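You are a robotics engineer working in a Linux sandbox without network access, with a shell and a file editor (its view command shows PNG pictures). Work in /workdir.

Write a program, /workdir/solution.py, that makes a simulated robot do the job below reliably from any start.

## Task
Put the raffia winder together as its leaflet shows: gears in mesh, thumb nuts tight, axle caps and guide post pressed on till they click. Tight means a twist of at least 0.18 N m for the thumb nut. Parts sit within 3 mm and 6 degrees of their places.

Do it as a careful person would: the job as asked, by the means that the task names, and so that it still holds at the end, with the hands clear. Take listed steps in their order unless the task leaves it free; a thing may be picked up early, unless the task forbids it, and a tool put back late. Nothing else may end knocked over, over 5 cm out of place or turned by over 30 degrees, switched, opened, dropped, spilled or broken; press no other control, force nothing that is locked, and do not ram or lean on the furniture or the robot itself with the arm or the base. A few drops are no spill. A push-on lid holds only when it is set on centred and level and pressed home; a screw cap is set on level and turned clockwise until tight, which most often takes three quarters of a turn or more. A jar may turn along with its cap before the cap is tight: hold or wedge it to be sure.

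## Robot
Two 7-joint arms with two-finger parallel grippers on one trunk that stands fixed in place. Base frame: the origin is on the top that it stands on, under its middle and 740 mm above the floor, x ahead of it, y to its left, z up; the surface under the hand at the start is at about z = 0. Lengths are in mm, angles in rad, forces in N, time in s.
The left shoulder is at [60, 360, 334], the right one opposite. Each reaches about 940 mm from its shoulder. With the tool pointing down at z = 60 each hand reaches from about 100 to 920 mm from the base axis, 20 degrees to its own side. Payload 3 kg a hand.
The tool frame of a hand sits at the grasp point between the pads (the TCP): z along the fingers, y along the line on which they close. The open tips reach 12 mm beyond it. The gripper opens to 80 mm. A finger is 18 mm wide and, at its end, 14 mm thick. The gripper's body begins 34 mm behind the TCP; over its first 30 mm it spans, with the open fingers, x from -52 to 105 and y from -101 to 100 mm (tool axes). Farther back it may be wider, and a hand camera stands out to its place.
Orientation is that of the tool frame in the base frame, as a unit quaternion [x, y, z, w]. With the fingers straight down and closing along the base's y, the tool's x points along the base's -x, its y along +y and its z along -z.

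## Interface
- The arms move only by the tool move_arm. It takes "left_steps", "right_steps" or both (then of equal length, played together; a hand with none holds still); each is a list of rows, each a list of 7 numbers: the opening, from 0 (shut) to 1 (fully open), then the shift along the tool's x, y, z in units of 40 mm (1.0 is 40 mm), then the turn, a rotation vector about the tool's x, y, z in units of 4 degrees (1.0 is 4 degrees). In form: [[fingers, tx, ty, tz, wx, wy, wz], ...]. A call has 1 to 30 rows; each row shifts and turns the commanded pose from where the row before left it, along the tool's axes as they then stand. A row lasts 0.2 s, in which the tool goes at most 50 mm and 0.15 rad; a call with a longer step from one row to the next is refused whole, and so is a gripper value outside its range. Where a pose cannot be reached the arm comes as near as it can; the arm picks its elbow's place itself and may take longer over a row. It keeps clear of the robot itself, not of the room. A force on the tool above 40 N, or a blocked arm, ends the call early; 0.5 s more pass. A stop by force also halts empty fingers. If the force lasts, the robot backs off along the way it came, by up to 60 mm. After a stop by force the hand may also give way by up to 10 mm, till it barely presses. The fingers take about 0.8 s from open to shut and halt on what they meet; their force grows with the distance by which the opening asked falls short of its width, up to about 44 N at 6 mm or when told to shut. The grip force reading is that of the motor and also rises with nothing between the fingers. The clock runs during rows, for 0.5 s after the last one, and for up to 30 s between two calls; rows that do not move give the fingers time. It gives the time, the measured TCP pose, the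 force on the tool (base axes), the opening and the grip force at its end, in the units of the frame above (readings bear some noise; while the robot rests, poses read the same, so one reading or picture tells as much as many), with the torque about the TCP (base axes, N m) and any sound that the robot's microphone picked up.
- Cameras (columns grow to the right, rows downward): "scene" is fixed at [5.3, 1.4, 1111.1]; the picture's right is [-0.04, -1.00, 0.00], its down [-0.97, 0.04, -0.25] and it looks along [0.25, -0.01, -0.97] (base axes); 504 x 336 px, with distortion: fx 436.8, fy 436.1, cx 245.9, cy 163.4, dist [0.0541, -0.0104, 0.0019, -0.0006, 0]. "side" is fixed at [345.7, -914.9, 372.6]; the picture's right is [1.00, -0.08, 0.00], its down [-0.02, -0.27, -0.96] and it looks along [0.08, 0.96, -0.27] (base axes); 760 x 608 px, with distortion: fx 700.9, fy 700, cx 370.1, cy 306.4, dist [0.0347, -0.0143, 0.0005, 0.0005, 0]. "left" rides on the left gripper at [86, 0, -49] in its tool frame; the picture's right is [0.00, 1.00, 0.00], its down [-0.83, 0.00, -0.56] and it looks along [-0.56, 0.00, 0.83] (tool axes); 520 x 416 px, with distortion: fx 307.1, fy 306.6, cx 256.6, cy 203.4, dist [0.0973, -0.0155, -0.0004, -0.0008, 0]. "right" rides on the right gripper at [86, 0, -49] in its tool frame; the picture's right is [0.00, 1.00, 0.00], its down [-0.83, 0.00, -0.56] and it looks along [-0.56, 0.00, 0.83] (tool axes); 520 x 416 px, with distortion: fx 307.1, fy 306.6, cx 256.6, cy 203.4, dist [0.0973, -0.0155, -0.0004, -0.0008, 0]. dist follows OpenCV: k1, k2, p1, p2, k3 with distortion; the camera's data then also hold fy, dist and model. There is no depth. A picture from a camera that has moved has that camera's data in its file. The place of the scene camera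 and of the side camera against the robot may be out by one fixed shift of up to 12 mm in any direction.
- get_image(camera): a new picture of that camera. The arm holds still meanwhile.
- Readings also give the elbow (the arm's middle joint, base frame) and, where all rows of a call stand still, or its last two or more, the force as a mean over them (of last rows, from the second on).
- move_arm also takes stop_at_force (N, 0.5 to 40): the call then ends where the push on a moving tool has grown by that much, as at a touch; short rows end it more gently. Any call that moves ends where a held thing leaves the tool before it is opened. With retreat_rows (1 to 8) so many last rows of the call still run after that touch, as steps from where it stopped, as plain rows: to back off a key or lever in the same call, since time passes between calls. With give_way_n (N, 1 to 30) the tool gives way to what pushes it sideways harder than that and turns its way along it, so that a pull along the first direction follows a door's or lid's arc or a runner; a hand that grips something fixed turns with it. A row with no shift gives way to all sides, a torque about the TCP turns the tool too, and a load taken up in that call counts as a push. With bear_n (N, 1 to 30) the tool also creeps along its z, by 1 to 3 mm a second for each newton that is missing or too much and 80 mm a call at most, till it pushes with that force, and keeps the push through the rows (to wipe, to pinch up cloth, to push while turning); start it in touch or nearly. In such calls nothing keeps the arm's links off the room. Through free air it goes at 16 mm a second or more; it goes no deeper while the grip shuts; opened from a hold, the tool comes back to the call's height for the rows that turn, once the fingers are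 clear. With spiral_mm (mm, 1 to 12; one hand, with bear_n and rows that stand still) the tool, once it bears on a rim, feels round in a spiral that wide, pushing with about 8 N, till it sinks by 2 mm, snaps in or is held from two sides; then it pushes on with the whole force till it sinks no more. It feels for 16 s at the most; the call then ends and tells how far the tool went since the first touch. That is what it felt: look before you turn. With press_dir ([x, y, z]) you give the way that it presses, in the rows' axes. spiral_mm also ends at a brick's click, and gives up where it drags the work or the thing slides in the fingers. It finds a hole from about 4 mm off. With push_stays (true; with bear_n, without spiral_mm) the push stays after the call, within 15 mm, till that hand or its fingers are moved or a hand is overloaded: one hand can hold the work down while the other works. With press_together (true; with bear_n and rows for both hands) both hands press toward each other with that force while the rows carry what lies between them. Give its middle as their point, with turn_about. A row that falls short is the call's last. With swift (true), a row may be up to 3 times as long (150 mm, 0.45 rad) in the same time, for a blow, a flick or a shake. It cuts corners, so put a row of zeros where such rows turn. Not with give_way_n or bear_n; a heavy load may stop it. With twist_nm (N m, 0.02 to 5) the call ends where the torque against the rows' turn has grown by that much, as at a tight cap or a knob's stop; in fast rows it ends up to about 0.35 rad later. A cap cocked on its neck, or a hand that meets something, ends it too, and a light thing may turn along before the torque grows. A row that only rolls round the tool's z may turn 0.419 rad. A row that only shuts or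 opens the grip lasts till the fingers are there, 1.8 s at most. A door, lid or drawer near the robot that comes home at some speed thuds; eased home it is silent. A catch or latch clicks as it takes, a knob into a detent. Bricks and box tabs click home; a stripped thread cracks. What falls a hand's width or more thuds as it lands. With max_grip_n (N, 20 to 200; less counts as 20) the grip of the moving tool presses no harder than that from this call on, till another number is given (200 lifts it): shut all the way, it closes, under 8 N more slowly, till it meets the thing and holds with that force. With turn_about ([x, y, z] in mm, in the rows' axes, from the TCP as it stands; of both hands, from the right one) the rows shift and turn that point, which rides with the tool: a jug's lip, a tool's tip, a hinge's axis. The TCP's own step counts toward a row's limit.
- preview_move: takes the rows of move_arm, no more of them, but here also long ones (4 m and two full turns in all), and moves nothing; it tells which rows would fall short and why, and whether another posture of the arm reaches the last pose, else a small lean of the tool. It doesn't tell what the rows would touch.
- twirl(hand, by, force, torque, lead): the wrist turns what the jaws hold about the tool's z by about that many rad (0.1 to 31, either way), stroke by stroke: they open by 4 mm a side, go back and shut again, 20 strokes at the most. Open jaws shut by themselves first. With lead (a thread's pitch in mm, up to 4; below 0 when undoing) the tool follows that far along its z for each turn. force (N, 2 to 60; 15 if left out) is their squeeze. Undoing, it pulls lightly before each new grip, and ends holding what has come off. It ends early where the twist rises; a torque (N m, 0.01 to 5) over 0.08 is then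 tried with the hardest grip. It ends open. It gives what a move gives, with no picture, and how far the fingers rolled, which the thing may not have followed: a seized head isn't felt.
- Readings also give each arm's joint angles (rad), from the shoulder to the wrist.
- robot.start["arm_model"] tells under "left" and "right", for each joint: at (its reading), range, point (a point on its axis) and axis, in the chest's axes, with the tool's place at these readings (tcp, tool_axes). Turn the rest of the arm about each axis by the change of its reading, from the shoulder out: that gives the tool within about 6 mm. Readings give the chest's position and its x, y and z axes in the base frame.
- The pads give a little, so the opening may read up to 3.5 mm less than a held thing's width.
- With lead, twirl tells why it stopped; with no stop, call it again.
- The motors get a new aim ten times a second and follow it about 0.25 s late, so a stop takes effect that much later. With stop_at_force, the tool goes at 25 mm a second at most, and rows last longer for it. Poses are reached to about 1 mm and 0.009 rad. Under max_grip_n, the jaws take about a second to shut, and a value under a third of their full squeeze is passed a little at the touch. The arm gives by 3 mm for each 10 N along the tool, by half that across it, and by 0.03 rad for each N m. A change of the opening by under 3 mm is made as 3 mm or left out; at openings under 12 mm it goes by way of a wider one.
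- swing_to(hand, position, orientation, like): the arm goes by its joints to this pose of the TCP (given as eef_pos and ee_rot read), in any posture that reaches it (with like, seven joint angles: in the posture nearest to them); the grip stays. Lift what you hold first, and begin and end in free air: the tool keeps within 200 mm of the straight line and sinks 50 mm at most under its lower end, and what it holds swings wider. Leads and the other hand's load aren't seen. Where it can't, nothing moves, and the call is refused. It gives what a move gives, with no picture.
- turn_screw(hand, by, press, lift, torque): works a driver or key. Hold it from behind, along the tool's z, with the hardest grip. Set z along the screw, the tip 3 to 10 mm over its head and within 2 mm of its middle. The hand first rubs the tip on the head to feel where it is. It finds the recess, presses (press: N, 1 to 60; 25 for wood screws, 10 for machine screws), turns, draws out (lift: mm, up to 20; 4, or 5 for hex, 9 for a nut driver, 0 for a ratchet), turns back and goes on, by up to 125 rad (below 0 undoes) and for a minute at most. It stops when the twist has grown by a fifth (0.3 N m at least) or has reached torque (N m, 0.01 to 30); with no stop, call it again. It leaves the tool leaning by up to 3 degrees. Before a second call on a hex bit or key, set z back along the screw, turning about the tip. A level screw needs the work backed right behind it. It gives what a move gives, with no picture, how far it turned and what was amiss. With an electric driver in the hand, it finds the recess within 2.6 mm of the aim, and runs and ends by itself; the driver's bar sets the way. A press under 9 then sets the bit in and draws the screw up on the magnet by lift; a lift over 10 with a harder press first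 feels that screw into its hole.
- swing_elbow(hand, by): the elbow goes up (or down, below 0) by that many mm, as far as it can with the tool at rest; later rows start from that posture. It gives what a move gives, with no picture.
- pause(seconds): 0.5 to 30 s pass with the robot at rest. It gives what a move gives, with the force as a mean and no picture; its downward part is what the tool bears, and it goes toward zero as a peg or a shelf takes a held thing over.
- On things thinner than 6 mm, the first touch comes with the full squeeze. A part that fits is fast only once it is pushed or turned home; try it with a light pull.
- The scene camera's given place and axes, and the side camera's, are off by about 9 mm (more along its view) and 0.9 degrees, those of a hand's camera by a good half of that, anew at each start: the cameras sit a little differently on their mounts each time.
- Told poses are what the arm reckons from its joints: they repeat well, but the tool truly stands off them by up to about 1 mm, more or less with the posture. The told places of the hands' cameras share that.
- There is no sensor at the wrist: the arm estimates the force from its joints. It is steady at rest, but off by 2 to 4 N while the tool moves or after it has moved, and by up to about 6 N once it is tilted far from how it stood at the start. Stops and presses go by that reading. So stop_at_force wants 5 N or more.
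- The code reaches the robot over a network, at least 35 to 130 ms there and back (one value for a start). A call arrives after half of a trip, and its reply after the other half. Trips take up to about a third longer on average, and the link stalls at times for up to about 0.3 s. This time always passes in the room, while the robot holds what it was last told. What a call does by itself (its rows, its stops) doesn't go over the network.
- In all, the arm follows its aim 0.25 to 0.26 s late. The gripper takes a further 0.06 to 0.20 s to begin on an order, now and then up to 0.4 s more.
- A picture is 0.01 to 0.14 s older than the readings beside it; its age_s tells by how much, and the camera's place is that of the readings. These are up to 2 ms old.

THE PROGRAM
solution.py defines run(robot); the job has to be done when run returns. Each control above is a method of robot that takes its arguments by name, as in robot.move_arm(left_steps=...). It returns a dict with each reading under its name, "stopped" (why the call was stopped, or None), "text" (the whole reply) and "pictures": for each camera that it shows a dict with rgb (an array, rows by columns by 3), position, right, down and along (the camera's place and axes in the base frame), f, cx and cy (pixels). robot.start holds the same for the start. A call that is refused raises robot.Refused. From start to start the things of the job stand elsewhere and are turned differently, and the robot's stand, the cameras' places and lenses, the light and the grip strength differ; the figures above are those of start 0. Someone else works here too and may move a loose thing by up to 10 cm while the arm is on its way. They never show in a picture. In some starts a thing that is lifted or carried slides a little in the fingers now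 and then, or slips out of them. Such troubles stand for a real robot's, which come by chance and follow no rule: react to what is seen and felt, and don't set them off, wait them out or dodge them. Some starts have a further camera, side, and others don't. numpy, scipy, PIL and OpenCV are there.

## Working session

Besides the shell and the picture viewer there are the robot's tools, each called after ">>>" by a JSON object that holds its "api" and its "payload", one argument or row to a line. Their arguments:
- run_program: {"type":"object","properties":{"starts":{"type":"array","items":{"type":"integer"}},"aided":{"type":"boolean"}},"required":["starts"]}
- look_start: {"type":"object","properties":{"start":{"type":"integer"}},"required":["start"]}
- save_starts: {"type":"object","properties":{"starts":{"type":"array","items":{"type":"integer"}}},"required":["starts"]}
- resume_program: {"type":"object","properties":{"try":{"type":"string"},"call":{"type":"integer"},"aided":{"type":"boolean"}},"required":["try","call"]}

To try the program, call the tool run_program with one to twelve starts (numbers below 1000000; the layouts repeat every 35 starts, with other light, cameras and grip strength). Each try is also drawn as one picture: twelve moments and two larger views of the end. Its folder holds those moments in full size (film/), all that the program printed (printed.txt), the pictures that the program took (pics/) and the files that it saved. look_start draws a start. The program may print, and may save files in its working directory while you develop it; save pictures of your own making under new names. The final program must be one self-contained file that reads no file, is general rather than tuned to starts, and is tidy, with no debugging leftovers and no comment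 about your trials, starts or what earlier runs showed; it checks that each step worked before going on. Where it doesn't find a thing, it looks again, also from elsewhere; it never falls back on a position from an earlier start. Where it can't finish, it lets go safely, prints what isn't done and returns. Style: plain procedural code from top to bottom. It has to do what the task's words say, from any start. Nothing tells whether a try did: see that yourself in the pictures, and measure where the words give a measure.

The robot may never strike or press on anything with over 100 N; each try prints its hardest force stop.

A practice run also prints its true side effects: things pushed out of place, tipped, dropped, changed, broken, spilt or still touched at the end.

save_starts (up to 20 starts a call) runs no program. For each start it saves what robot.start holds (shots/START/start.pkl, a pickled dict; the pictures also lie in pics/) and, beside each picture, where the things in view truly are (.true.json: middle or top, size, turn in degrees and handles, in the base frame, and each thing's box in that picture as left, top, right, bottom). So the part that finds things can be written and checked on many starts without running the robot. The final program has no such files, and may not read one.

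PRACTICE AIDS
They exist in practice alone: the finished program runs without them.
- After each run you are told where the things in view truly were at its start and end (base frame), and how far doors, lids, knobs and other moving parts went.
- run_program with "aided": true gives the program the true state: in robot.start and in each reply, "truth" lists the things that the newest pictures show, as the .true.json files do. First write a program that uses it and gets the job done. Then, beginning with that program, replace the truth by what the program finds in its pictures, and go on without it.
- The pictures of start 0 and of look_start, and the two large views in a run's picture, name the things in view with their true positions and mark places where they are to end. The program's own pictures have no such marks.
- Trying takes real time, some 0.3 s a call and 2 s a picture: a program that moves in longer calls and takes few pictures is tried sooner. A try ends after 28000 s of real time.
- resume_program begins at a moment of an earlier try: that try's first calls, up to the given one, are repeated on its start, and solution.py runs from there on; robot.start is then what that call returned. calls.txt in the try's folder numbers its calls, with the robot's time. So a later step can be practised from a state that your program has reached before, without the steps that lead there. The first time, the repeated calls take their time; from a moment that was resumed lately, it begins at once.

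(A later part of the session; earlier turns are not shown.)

```bash
cd /workdir; wc -l src/*.py; cat src/a_head.py src/b_vision.py
```

```text
  308 src/a_head.py
  248 src/b_vision.py
  185 src/c_detect.py
  285 src/d_motion.py
  128 src/e_map.py
  318 src/f_parts.py
  275 src/g_steps.py
 1747 total
"""Puts the raffia winder together in the order of its leaflet.

The base is found in the scene picture, and each hand camera is calibrated on it. The hand cameras
then find the loose parts by their outlines and colours. Every part is looked at again before it is
gripped, in the fingers before it is fitted, and in its place afterwards.

Lengths are in mm and angles in degrees. A pose is a pair of a position and a rotation matrix. The
kit's frame lies on the table under the middle of the base, x toward the leaflet, y along the base.
"""
import functools
import itertools

import cv2
import numpy as np
from scipy.spatial.distance import cdist
from scipy.spatial.transform import Rotation

# ---------------------------------------------------------------------------------------- the kit

WOODEN_PIN, POST_HOLE, NEAR_STUD, TALL_AXLE, SHORT_AXLE, MEDIUM_AXLE, FAR_STUD = 148, 98, 52, -2, -41, -95, -158
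PINS = {WOODEN_PIN: (5.4, 78), NEAR_STUD: (2.9, 63), TALL_AXLE: (4, 138), SHORT_AXLE: (4, 45),
        MEDIUM_AXLE: (4, 83), FAR_STUD: (2.9, 63)}  # place along the base: radius, top
GUARD_REST, POST_STAND, WALL = (115, 0, 12), (100, 190, 0), (390, 0, 0)

# rounds: (x, y, bottom, top, radius); blocks: (bottom, top, half length, half width);
# rings: (x, y, z, radius), edges that hide nothing; socket: (z, half side) of a square hole;
# teeth: their number; period: the smallest turn after which the thing looks the same;
# hold: (width, height of the fingertips) for the grip; lies: the tilts at which it may rest after a fall.
SHAPES = {
    'base': dict(blocks=[(0, 18, 42, 185)], rounds=[(0, y, 18, top - 3, r) for y, (r, top) in PINS.items()],
                 rings=[(0, POST_HOLE, 18, 5)] + [(x, y, 18.3, 3.5) for x in (-32, 32) for y in (-176, 176)]),
    'wall': dict(blocks=[(0, 700, 1, 1000)]),
    'stand': dict(blocks=[(0, 16, 20, 20)]),
    'rest': dict(blocks=[(0, 12, 32, 5)]),
    'mast': dict(rounds=[(0, 0, 0, 85, 50)] + [(-0.2 * z, 0, 104 + z, 144 + z, 20) for z in range(0, 480, 40)],
                 blocks=[(84, 104, 76, 28)]),
    'pedestal': dict(rounds=[(0, 0, 0, 140, 72), (0, 0, 140, 640, 62), (-50, 0, 0, 90, 90)]),
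    'guard': dict(blocks=[(0, 5, 22, 120)], period=360, hold=(44, 1),
                  rings=[(0, 105, 5, 3.2), (0, 51, 5, 11.5), (0, -42, 5, 11.5), (0, -105, 5, 3.2)]),
    'post': dict(rounds=[(0, 0, 18, 73, 8), (0, 0, 73, 76, 10.9), (0, 0, 88, 94, 11)], hold=(22, 76)),
    'large gear': dict(teeth=20, rounds=[(0, 0, 9.4, 24.4, 10.3)], blocks=[(24.4, 37.8, 7.05, 7.05)],
                       rings=[(0, 0, 39.7, 4.1), (0, 0, 0, 4.2)], period=90, hold=(20.6, 14), lies=(131, 180)),
    'middle gear': dict(teeth=16, rounds=[(0, 0, 9.4, 16.8, 10.4)], rings=[(0, 0, 16.8, 4.2), (0, 0, 0, 4.2)],
                        period=22.5, hold=(20.6, 10.9), lies=(180,)),
    'small gear': dict(teeth=10, rounds=[(0, 0, 9.4, 24.4, 10.3)], blocks=[(24.4, 37.8, 7.05, 7.05)],
                       rings=[(0, 0, 39.7, 4.1), (0, 0, 0, 4.2)], period=180, hold=(20.6, 14), lies=(109,)),
    'wheel': dict(rounds=[(0, 0, 0, 9.8, 35.9), (27.1, 0, 9.8, 38, 6.7)], socket=(9.8, 7.23),
                  period=360, hold=(72, 2), lies=(-153,)),
    'flange': dict(rounds=[(0, 0, 0, 4, 27.9), (0, 0, 4, 15.9, 10.8)], rings=[(0, 0, z, 4.35) for z in (0, 15.9)],
                   hold=(21.6, 6), lies=(180,)),
    'spool': dict(rounds=[(0, 0, 5, 45, 25.2)], rings=[(0, 0, 49, 22.4), (0, 0, 49.8, 7.2), (0, 0, 0, 7.2)],
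                  hold=(51, 30), lies=(90,)),
    'reel': dict(rounds=[(0, 0, 0, 4.6, 28), (0, 0, 4.6, 50.2, 14)], rings=[(0, 0, 52.5, 12.2), (0, 0, 52.5, 4.3)],
                 hold=(28, 44), lies=(107, 180)),
    'core': dict(rounds=[(0, 0, 0, 47.5, 17.75)], rings=[(0, 0, z, 14.4) for z in (0, 47.5)], hold=(36, 38),
                 lies=(90,)),
    'pillar': dict(rounds=[(0, 0, 0, 27.9, 8.9)], rings=[(0, 0, z, 3.35) for z in (0, 27.9)], hold=(18, 12),
                   lies=(90,)),
    'cap': dict(rounds=[(0, 0, 0, 15.7, 9.1)], rings=[(0, 0, 0, 4)], hold=(18.2, 2.5), lies=(90, 180)),
    'bush': dict(rounds=[(0, 0, 0, 9.3, 9.3)], rings=[(0, 0, z, 4.25) for z in (0, 9.3)], hold=(18.6, 1.7),
                 lies=(90,)),
    'nut': dict(rounds=[(0, 0, 4, 13.6, 12.6), (0, 0, 0, 4, 6.8)], rings=[(0, 0, z, 3.1) for z in (0, 13.6)],
                hold=(25.5, 2), lies=(90, 180)),
}
LOOSE = {'large gear': 1, 'middle gear': 1, 'small gear': 1, 'wheel': 1, 'flange': 1, 'spool': 1, 'reel': 1,
         'core': 1, 'pillar': 2, 'cap': 2, 'bush': 3, 'nut': 2}
# Hue and least saturation against the table's colour; the grey parts have limits of lightness instead.
HUES = {'large gear': (-2, 0.3), 'cap': (-2, 0.3), 'flange': (-45, 0.3), 'core': (-63, 0.08), 'bush': (-78, 0.3),
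        'middle gear': (-85, 0.3), 'spool': (-119, 0.3), 'wheel': (-145, 0.3), 'small gear': (122, 0.3)}
GREYS = {'pillar': (-3, -0.2), 'nut': (-0.7, 3), 'reel': (-0.6, 3)}
SOFT, PRESSED, EITHER_WAY_UP = ('core', 'spool'), ('cap', 'post'), ('bush', 'pillar', 'core', 'spool')
FLAT_TOPS = {'base': 18, 'stand': 16, 'guard': 5, 'large gear': 9.4, 'middle gear': 9.4, 'wheel': 9.8}
TIGHT = 0.3  # N m, the twist that a thumb nut is given
DOUBTFUL, SURE = 0.4, 0.5  # scores of a sighting
CELL = 1.25  # of a map of the table
LEAFLET_SLOPE = np.array([0.48, 0, 0.877])

# -------------------------------------------------------------------------------------- the robot

HANDS = ('left', 'right')
SIDE = {'left': 1, 'right': -1}
SHOULDER = {hand: np.array([60, 360.0 * SIDE[hand], 334]) for hand in HANDS}
CAMERA_PLACE, CAMERA_LOOK = np.array([86, 0, -49.0]), np.array([-0.56, 0, 0.83])
SPANS = 215, 705  # least and greatest distance of the wrist from the shoulder
WRIST_MIDDLE, WRIST_RANGE = -45, 150  # the left tool's yaw from its bearing; the right one is mirrored
UP = np.array([0, 0, 1.0])
TIPS = 12.3
PALM_ROOM = 28  # how far a pin may stand up between the fingers, from the TCP
ALL_TILTS = (-28, -15, 0, 12, 25, 35, 45, 53)
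END_TILTS = (-28, -20, 45, 55, 62, 70)  # for leaving a fallen part
ONLY_SLID = 12  # a part that lies farther off the fingers' middle is not lifted
GOOD_PLAN = 6

# Boxes in the tool frame, (x from, x to, y from, y to, front end in z); all reach back to the wrist.
# The fingers' y counts from the pad's face.
FINGER_BOXES = np.array([[-9, 9, 0, 15, TIPS], [-10, 10, 8, 17, -3], [-10, 10, 8, 20, -6], [-11, 11, 8, 25, -11],
                         [-11, 11, 8, 30, -18]])
# The ends of the edges that a finger shows to the hand's camera.
FINGER_EDGES = [((8.3, 1.5, 10), (8.5, 13.3, 10.1)), ((8.8, 9.3, 9), (8.9, 9.3, -4.5)),
                ((8.8, 14.3, 7.5), (8.8, 14.3, -4.5)), ((7.5, 7.9, -5.9), (-7.5, 7.9, -5.9)),
                ((-8.7, 1, -5.4), (-8.7, 7.5, -5.5)), ((-8.7, 0, 0.5), (-8.7, 0, -4.5))]
BODY_BOXES = np.array([[-21, 21, -94, 94, -34], [-21, 21, -102, 102, -44], [-53, -21, -17, 17, -45],
                       [21, 40, -6, 6, -83], [40, 56, -6, 6, -77], [56, 72, -6, 6, -70], [72, 108, -15, 15, -44],
                       [-26, 26, -102, 102, -90], [-45, 45, -45, 45, -100], [-70, 70, -70, 70, -125]], float)

state = {}


class Trouble(Exception):
    """A step cannot be finished."""


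class Slip(Trouble):
    """A part has left the fingers."""


# --------------------------------------------------------------------------------------- geometry

def unit(v):
    return v / np.maximum(np.linalg.norm(v, axis=-1, keepdims=True), 1e-9)


def wrap(angle, period=360):
    return (angle + period / 2) % period - period / 2


def turn(x=0, y=0, z=0):
    """The rotation matrix of a rotation vector."""
    return cv2.Rodrigues(np.radians([x, y, z]).astype(float))[0]


def turn_vector(rotation):
    return np.degrees(Rotation.from_matrix(rotation).as_rotvec())


def yaw_of(rotation):
    return np.degrees(np.arctan2(rotation[1, 0] - rotation[0, 1], rotation[0, 0] + rotation[1, 1]))


def placed(pose, points):
    return np.asarray(points, float) @ pose[1].T + pose[0]


def local(pose, points):
    return (np.asarray(points, float) - pose[0]) @ pose[1]


def compose(outer, inner):
    return placed(outer, inner[0]), outer[1] @ inner[1]


def inverse(pose):
    return -pose[0] @ pose[1], pose[1].T


def upright(position, yaw=0):
    return np.array(position, float), turn(z=yaw)


def shifted(pose, shift):
    return pose[0] + shift, pose[1]


def mesh(*axes):
    """All combinations of the values along the axes, one to a row."""
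    return np.stack(np.meshgrid(*axes, indexing='ij'), -1).reshape(-1, len(axes)).astype(float)


def ring(x, y, z, radius, count=28):
    """Points on a level circle, and the directions of the circle there."""
    angles = (np.arange(count) + 0.5) * 2 * np.pi / count
    out = np.stack([np.cos(angles), np.sin(angles), 0 * angles], 1)
    return [x, y, z] + radius * out, np.cross(UP, out)


def line(start, end, count):
    start, end = np.array(start, float), np.array(end, float)
    share = (np.arange(count)[:, None] + 0.5) / count
    return start + share * (end - start), np.tile(unit(end - start), (count, 1))


def rectangle(z, half_x, half_y):
    corners = [(half_x, half_y, z), (-half_x, half_y, z), (-half_x, -half_y, z), (half_x, -half_y, z)]
    counts = [int(4 + half / 5) for half in (half_x, half_y, half_x, half_y)]
    return [line(corners[i], corners[(i + 1) % 4], counts[i]) for i in range(4)]


def join(pieces):
    return np.vstack([piece[0] for piece in pieces]), np.vstack([piece[1] for piece in pieces])


def tooth_outline(teeth, z):
    pitch = 1.5 * teeth
    flank = [(pitch - 3.6, 2.3), (pitch, 2.2), (pitch + 2.7, 0.96)]
    tooth = [(r, -half / r) for r, half in flank] + [(r, half / r) for r, half in flank[::-1]]
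    corners = np.array([[r * np.cos(a + k * 2 * np.pi / teeth), r * np.sin(a + k * 2 * np.pi / teeth), z]
                        for k in range(teeth) for r, a in tooth])
    following = np.roll(corners, -1, 0)
    return (corners + following) / 2, unit(following - corners)


def solids(kind, teeth_by=2.7):
    """The cylinders of a thing; a gear's disc reaches that far beyond its pitch circle."""
    shape = SHAPES[kind]
    disc = [(0, 0, 0, 9.4, 1.5 * shape['teeth'] + teeth_by)] if 'teeth' in shape else []
    return disc + shape.get('rounds', [])


@functools.cache
def radius_of(kind):
    return max([np.hypot(x, y) + r for x, y, _, _, r in solids(kind)]
               + [np.hypot(*block[2:]) for block in SHAPES[kind].get('blocks', [])])


@functools.cache
def height_of(kind):
    shape = SHAPES[kind]
    return max([solid[3] for solid in solids(kind)] + [mark[2] for mark in shape.get('rings', [])]
               + [block[1] for block in shape.get('blocks', [])])


def middle_of(kind, pose):
    return placed(pose, [0, 0, height_of(kind) / 2])


def bottom_of(kind, pose):
    """The height of a part's lowest point."""
    up = pose[1][2]
    ends = [up @ [x, y, z] - r * np.hypot(*up[:2]) for x, y, *span, r in solids(kind) for z in span]
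    ends += [up[2] * z - np.abs(up[:2]) @ block[2:] for block in SHAPES[kind].get('blocks', []) for z in block[:2]]
    return pose[0][2] + min(0, up[2] * height_of(kind), *ends)


def lean_of(kind, pose):
    """By how much a part would have to be turned to stand the right way up."""
    rise = abs(pose[1][2, 2]) if kind in EITHER_WAY_UP else pose[1][2, 2]
    return np.degrees(np.arccos(np.clip(rise, -1, 1)))


def resting(kind, place, axes):
    """The pose of a part that is turned so and lies on a level surface, its middle over the place."""
    pose = place - axes[:, 2] * height_of(kind) / 2, axes
    return shifted(pose, UP * (place[2] - bottom_of(kind, pose)))


def beside(kind, pose, points):
    """How far the points lie beside a thing, seen from above."""
    if kind in ('base', 'guard', 'stand'):
        beyond = np.abs(local(pose, points)[..., :2]) - SHAPES[kind]['blocks'][0][2:]
        return np.linalg.norm(np.maximum(beyond, 0), axis=-1)
    reach = np.hypot(radius_of(kind), np.hypot(*pose[1][2, :2]) * height_of(kind) / 2)
    return np.maximum(np.linalg.norm((points - middle_of(kind, pose))[..., :2], axis=-1) - reach, 0)


def behind_box(points, eye, low, high):
    """Which points a box hides from the eye."""
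    ray = eye - points
    ray[np.abs(ray) < 1e-9] = 1e-9
    a, b = (low - points) / ray, (high - points) / ray
    return np.maximum(np.minimum(a, b).max(1), 0) < np.minimum(np.maximum(a, b).min(1), 1)


def behind_shape(kind, points, eye, grow=-0.3):
    """Which points a thing hides from the eye, all in the thing's own frame."""
    hidden = np.zeros(len(points), bool)
    ray = eye - points
    rise = np.where(np.abs(ray[:, 2]) < 1e-9, 1e-9, ray[:, 2])
    for x, y, bottom, top, radius in solids(kind, 2.7 if grow > 0 else -3.6):
        a, b = (bottom - grow - points[:, 2]) / rise, (top + grow - points[:, 2]) / rise
        enter, leave = np.maximum(np.minimum(a, b), 0), np.minimum(np.maximum(a, b), 1)
        out = points[:, :2] - [x, y]
        nearest = np.clip(-(out * ray[:, :2]).sum(1) / ((ray[:, :2] ** 2).sum(1) + 1e-9), enter, leave)
        hidden |= (enter < leave) & (np.hypot(*(out + nearest[:, None] * ray[:, :2]).T) < radius + grow)
    for bottom, top, half_x, half_y in SHAPES[kind].get('blocks', []):
        hidden |= behind_box(points, eye, np.array([-half_x, -half_y, bottom]) - grow,
                             np.array([half_x, half_y, top]) + grow)
    return hidden


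def outline(kind, eye):
    """Points and directions of the edges that a thing shows to the eye, in its own frame."""
    if kind == 'leaflet':
        rows = [line(s * LEAFLET_SLOPE + [0, -200, 3], s * LEAFLET_SLOPE + [0, 200, 3], 30) for s in (0, 98, 186, 303)]
        columns = [line([0, y, 3], 270 * LEAFLET_SLOPE + [0, y, 3], 20) for y in (-207.5, -40, 119, 207.5)]
        return join(rows + columns)
    shape = SHAPES[kind]
    pieces = [ring(*mark, 16) for mark in shape.get('rings', [])]
    for x, y, bottom, top, radius in shape.get('rounds', []):
        if kind != 'base':
            pieces += [ring(x, y, bottom, radius), ring(x, y, top, radius)]
        toward = eye[:2] - [x, y]
        spread = np.arccos(min(radius / max(np.linalg.norm(toward), 1e-9), 1))
        for angle in np.arctan2(toward[1], toward[0]) + np.array([-spread, spread]):
            foot = [x + radius * np.cos(angle), y + radius * np.sin(angle)]
            pieces.append(line([*foot, bottom], [*foot, top], int(min(1 + (top - bottom) / 3, 10))))
    for bottom, top, half_x, half_y in shape.get('blocks', []):
        pieces += rectangle(top, half_x, half_y)
    if 'socket' in shape:
        pieces += rectangle(*shape['socket'], shape['socket'][1])
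    if 'teeth' in shape:
        for z, facing in ((9.4, eye[2] > 9.4), (0, eye[2] < 0)):
            points, directions = tooth_outline(shape['teeth'], z)
            shown = facing | ((np.cross(directions, UP) * unit((eye - points) * [1, 1, 0])).sum(1) > 0.6)
            pieces.append((points[shown], directions[shown]))
    points, directions = join(pieces)
    shown = ~behind_shape(kind, points, eye)
    return points[shown], directions[shown]


# --------------------------------------------------------------------------------------- pictures

def make_view(picture, tool=None, opening=80):
    """A picture with its camera's data, its edges, and the hand that took it."""
    rgb = picture['rgb'].astype(np.float32)
    tones = cv2.GaussianBlur(16 * np.sqrt(rgb + 8), (0, 0), 0.7)
    logs = np.log(cv2.GaussianBlur(rgb, (0, 0), 1.0) + 6)
    tints = np.dstack([logs[..., 0] - logs[..., 1], logs[..., 2] - logs[..., 1], logs.mean(2)])
    tints -= np.median(tints[(np.hypot(tints[..., 0], tints[..., 1]) < 0.35) & (tints[..., 2] > 4)], 0)
    axes = Rotation.from_matrix(np.array([picture['right'], picture['down'], picture['along']]).T).as_matrix()
    told = np.array(picture['position'], float), axes
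    lens = picture['f'], picture.get('fy', picture['f']), picture['cx'], picture['cy'], *picture['dist']
    return dict(tones=tones, grain=cv2.GaussianBlur(grain(tones), (0, 0), 1.0), tints=tints, told=told, camera=told,
                lens=lens, tool=tool, opening=opening)


def grain(tones):
    """The direction of the edges at each pixel, as a doubled angle whose length tells how distinct it is."""
    across, down = (cv2.Sobel(tones, cv2.CV_32F, *order, scale=1 / 8) for order in ((1, 0), (0, 1)))
    a, b, c = (across * across).mean(2), (down * down).mean(2), (across * down).mean(2)
    return np.dstack([a - b, 2 * c]) / (a + b + 4)[..., None]


def corrected(view, fix):
    """The view with its camera shifted and turned on its mount."""
    return dict(view, camera=compose(view['told'], (fix[:3], turn(*fix[3:6]))))


def project(view, points):
    seen = local(view['camera'], points)
    f, fy, cx, cy, k1, k2, p1, p2, k3 = view['lens']
    depth = np.maximum(seen[..., 2], 1e-3)
    x, y = np.clip(seen[..., 0] / depth, -1.3, 1.3), np.clip(seen[..., 1] / depth, -1.3, 1.3)
    r2 = x * x + y * y
    bulge = 1 + r2 * (k1 + r2 * (k2 + r2 * k3))
    return np.stack([f * (x * bulge + 2 * p1 * x * y + p2 * (r2 + 2 * x * x)) + cx,
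                     fy * (y * bulge + p1 * (r2 + 2 * y * y) + 2 * p2 * x * y) + cy], -1)


def sample(image, pixels, mode=cv2.INTER_LINEAR):
    """The image's values at a table of pixels."""
    values = cv2.remap(image, pixels.astype(np.float32), None, mode, borderMode=cv2.BORDER_REPLICATE)
    return values.reshape(*pixels.shape[:2], -1)


def in_frame(view, pixels, margin=3):
    size = np.array(view['tones'].shape[1::-1])
    return ((pixels > margin) & (pixels < size - 1 - margin)).all(-1)


def in_sight(view, points, others=(), margin=1):
    """Which points lie in the picture, hidden neither by the fingers nor by the other things."""
    eye = view['camera'][0]
    shown = in_frame(view, project(view, points))
    if view['tool']:
        for mirror in ([1, 1, 1], [1, -1, 1]):
            pad = [0, view['opening'] / 2, 0]
            seen, origin = (local(view['tool'], p) * mirror - pad for p in (points, eye))
            for x0, x1, y0, y1, front in FINGER_BOXES:
                shown &= ~behind_box(seen, origin, np.array([x0, y0, -40]) - margin, np.array([x1, y1, front]) + margin)
    for other in others:
        seen, origin = local(other['pose'], points), local(other['pose'], eye)
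        if other['kind'] == 'leaflet':
            slab = upright([0, 0, 0])[0], turn(y=np.degrees(np.arcsin(LEAFLET_SLOPE[0])))
            shown &= ~behind_box(local(slab, seen), local(slab, origin), [-5, -215, 0], [30, 215, 310])
        else:
            shown &= ~behind_shape(other['kind'], seen, origin, margin)
    return shown


def edges_in(view, kind, pose, others=()):
    """The edges of a thing that the view should show, in its own frame, and their share of all its edges."""
    points, directions = outline(kind, local(pose, view['camera'][0]))
    shown = in_sight(view, placed(pose, points), others)
    return points[shown], directions[shown], shown.mean()


def edge_match(view, points, directions):
    """For rows of points: how well the picture's edges run along the given directions, up to 1."""
    pixels = project(view, points)
    along = unit(project(view, points + 0.2 * directions) - pixels)
    found = sample(view['grain'], pixels)
    match = found[..., 0] * (along[..., 1] ** 2 - along[..., 0] ** 2) - 2 * found[..., 1] * along.prod(-1)
    return (match * in_frame(view, pixels)).mean(-1)


def edge_gaps(view, points, directions, reach):
    """For each point: its pixel, the normal there, how far along it the picture's edge lies, and a weight."""
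    pixels = project(view, points)
    along = unit(project(view, points + 0.2 * directions) - pixels)
    normals = along[:, ::-1] * [1, -1]
    steps = np.arange(-reach - 1, reach + 1.01, 0.5)
    cuts = pixels[:, None] + steps[:, None] * normals[:, None]
    profile = sum(sample(view['tones'], cuts + k * along[:, None], cv2.INTER_CUBIC) for k in (-1, 0, 1)) / 3
    slope = np.sqrt(((profile[:, 2:] - profile[:, :-2]) ** 2).mean(2))
    steps, before, middle, after = steps[2:-2], slope[:, :-2], slope[:, 1:-1], slope[:, 2:]
    peaks = (middle >= after) & (middle > before)
    best = np.argmax(peaks * np.sqrt(middle) * np.exp(-(steps / reach) ** 2), 1)
    a, b, c = (values[np.arange(len(points)), best] for values in (before, middle, after))
    gaps = steps[best] + 0.25 * np.clip((a - c) / np.minimum(a - 2 * b + c, -1e-6), -1, 1)
    return pixels, normals, gaps, 4 * peaks.any(1) * b * b / (b * b + 16) / (1 + (gaps / (0.35 * reach)) ** 2)


def nudged(pose, change, frame=np.eye(3)):
    """The pose shifted and turned in place, along and about the axes of the frame."""
    return pose[0] + frame @ change[:3], turn(*(frame @ change[3:])) @ pose[1]


def search_pose(views, kind, pose, shifts, yaws=(0,), others=()):
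    """The best of the shifted and turned poses, with its match."""
    best = pose, -1
    for yaw in yaws:
        trial = pose[0], pose[1] @ turn(z=yaw)
        total, weight = np.zeros(len(shifts)), 1e-9
        for view in views:
            points, directions, share = edges_in(view, kind, trial, others)
            if len(points) >= 8:
                total += share * edge_match(view, placed(trial, points) + shifts[:, None], directions @ trial[1].T)
                weight += share
        if total.max() / weight > best[1]:
            best = shifted(trial, shifts[total.argmax()]), total.max() / weight
    return best


def fit_pose(views, kind, pose, freedom, others=(), frame=np.eye(3), reaches=(3, 2.5, 2, 2)):
    """Draws a thing's outline onto the edges in the views; freedom tells how far it may shift and turn."""
    change, stiffness = np.zeros(6), 1 / np.maximum(freedom, 1e-3) ** 2
    for reach in reaches:
        normal, pull = np.diag(stiffness), -stiffness * change
        trial = nudged(pose, change, frame)
        for view in views:
            points, directions, _ = edges_in(view, kind, trial, others)
            if len(points) < 8:
                continue
            pixels, normals, gaps, weights = edge_gaps(view, placed(trial, points), directions @ trial[1].T, reach)
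            slopes = np.stack([((project(view, placed(nudged(trial, step, frame), points)) - pixels) * normals).sum(1)
                               for step in 0.01 * np.eye(6)], 1) / 0.01
            normal += slopes.T @ (slopes * weights[:, None])
            pull += slopes.T @ (weights * gaps)
        change += np.linalg.solve(normal, pull)
    return search_pose(views, kind, nudged(pose, change, frame), np.zeros((1, 3)), others=others)


def flatten(view, image, xs, ys, z):
    """The image as it lies on a level plane, rows along x and columns along y, and where it is known."""
    pixels = project(view, mesh(xs, ys, [z]).reshape(len(xs), len(ys), 3))
    return sample(image, pixels), in_frame(view, pixels)


# ------------------------------------------------------------- the base, the cameras, the leaflet

def woodiness(view):
    warmth = view['tints'][..., 0] - view['tints'][..., 1]
    return np.clip((warmth - np.percentile(warmth, 25) - 0.3) / 0.3, 0, 1).astype(np.float32)


def find_base(views, middle, reach, yaws, cell=4):
    """The pose and match of the wooden bar of the base's size that stands out best."""
    steps = np.arange(-reach - 220, reach + 221, cell)
    xs, ys = middle[0] + steps, middle[1] + steps
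    flats = [flatten(view, woodiness(view), xs, ys, 12) for view in views]
    wood = sum(flat[..., 0] * known for flat, known in flats) / np.maximum(sum(known for _, known in flats), 1)
    offsets = mesh(*[np.arange(-220, 221, cell)] * 2, [0])
    best = None, -1
    for yaw in yaws:
        beyond = (np.abs(offsets @ turn(z=yaw))[:, :2] - [43, 186]).max(1)
        bar, border = np.clip(0.5 - beyond / cell, 0, 1), np.clip(0.5 - (np.abs(beyond - 12) - 12) / cell, 0, 1)
        pattern = (bar / bar.sum() - border / border.sum()).reshape(int(len(offsets) ** 0.5), -1)
        match = cv2.matchTemplate(wood.astype(np.float32), pattern.astype(np.float32), cv2.TM_CCORR)
        if match.max() > best[1]:
            row, column = np.unravel_index(match.argmax(), match.shape)
            best = upright([xs[row] + 220, ys[column] + 220, 0], yaw), match.max()
    return best


def softened(view, blur):
    return dict(view, grain=cv2.GaussianBlur(view['grain'], (0, 0), blur))


def on_fingers(view, lines):
    """Points and directions along the given lines of both fingers, in the base frame."""
    points, directions = join([line(*ends, 8) for ends in lines])
    points = points + [0, view['opening'] / 2, 0]
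    points, directions = join([(points, directions), (points * [1, -1, 1], directions * [1, -1, 1])])
    return placed(view['tool'], points), directions @ view['tool'][1].T


def camera_shift(views):
    """Roughly how far a hand's camera is shifted on its mount, by the edges, dark pads and light backs of the fingers."""
    view = softened(dict(views[0], grain=np.mean([view['grain'] for view in views], 0)), 1.5)
    light = np.mean([view['tints'][..., 2] for view in views], 0)
    points, directions = on_fingers(view, FINGER_EDGES)
    pad, back = (on_fingers(view, [((8.8, y, 8), (8.8, y, 0))])[0] for y in (7, 11.8))
    layers, matches = [mesh(range(-18, 19), range(-18, 19), [depth]) for depth in range(-24, 25)], []
    for shifts in layers:
        shifts = (shifts @ view['told'][1].T)[:, None]
        contrast = sample(light, project(view, back - shifts)) - sample(light, project(view, pad - shifts))
        matches.append(edge_match(view, points - shifts, directions) + np.clip(contrast, -0.5, 0.5).mean((1, 2)))
    return np.vstack(layers)[np.argmax(matches)]


def calibrate(views, kit):
    """How a hand's camera sits on its mount and where that hand finds the kit, with the outline's match."""
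    spread = np.array([6, 6, 9, 0.6, 0.6, 0.6, 8, 8, 2])
    values = np.append(camera_shift(views), np.zeros(6))
    kit, _ = search_pose([softened(corrected(view, values), 2) for view in views], 'base', kit,
                         mesh(range(-24, 25, 2), range(-24, 25, 2), [0]), np.arange(-4, 4.1, 0.5))

    def kit_at(guess):
        return nudged(kit, np.array([guess[6], guess[7], 0, 0, 0, guess[8]]))

    def equations(view, points_at, directions, reach, shown):
        pixels, normals, gaps, weights = edge_gaps(corrected(view, values), points_at(values), directions, reach)
        slopes = np.stack([((project(corrected(view, guess), points_at(guess)) - pixels) * normals).sum(1)
                           for guess in values + 0.01 * np.eye(9)], 1) / 0.01
        return slopes.T @ (slopes * (weights * shown)[:, None]), slopes.T @ (weights * shown * gaps)

    for reach in (6, 6, 5, 4, 3, 3, 2, 2):
        normal, pull, pose = np.diag(1 / spread ** 2), -values / spread ** 2, kit_at(values)
        for view in views:
            seen = corrected(view, values)
            eye = local(pose, seen['camera'][0])
            guard = outline('guard', eye - GUARD_REST)
            points, directions = join([outline('base', eye), (guard[0] + GUARD_REST, guard[1])])
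            own, own_pull = equations(view, lambda guess: placed(kit_at(guess), points), directions @ pose[1].T,
                                      reach, in_sight(seen, placed(pose, points), margin=3))
            points, directions = on_fingers(view, FINGER_EDGES)
            fingers, fingers_pull = equations(view, lambda guess: points, directions, reach,
                                              in_frame(view, project(seen, points)) / len(views))
            # Each view's told pose has a small error of its own, which is eliminated here.
            share = own[:, :6] @ np.linalg.inv(own[:6, :6] + np.diag(1 / np.repeat([0.5, 0.08], 3) ** 2))
            normal += own - share @ own[:6] + fingers
            pull += own_pull - share @ own_pull[:6] + fingers_pull
        values += np.linalg.solve(normal, pull)
    match = search_pose([corrected(view, values) for view in views], 'base', kit_at(values), np.zeros((1, 3)))[1]
    return values[:6], kit_at(values), match


def find_leaflet(views, kit):
    """The pose of the leaflet behind the base, by its edges and the lines between its pictures."""
    pose = compose(kit, upright([170, 0, 0]))
    blurred = [softened(view, 1.5) for view in views]
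    pose, _ = search_pose(blurred, 'leaflet', pose, mesh(range(-36, 40, 3), range(-75, 76, 3), [0]) @ kit[1].T,
                          np.arange(-6, 6.1, 1))
    pose, _ = search_pose(views, 'leaflet', pose, mesh(range(-3, 4), range(-3, 4), [0]), np.arange(-1, 1.1, 0.25))
    return shifted(pose, kit[1][:, 0] * max(0, GUARD_REST[0] + 43 - local(kit, pose[0])[0]))
```

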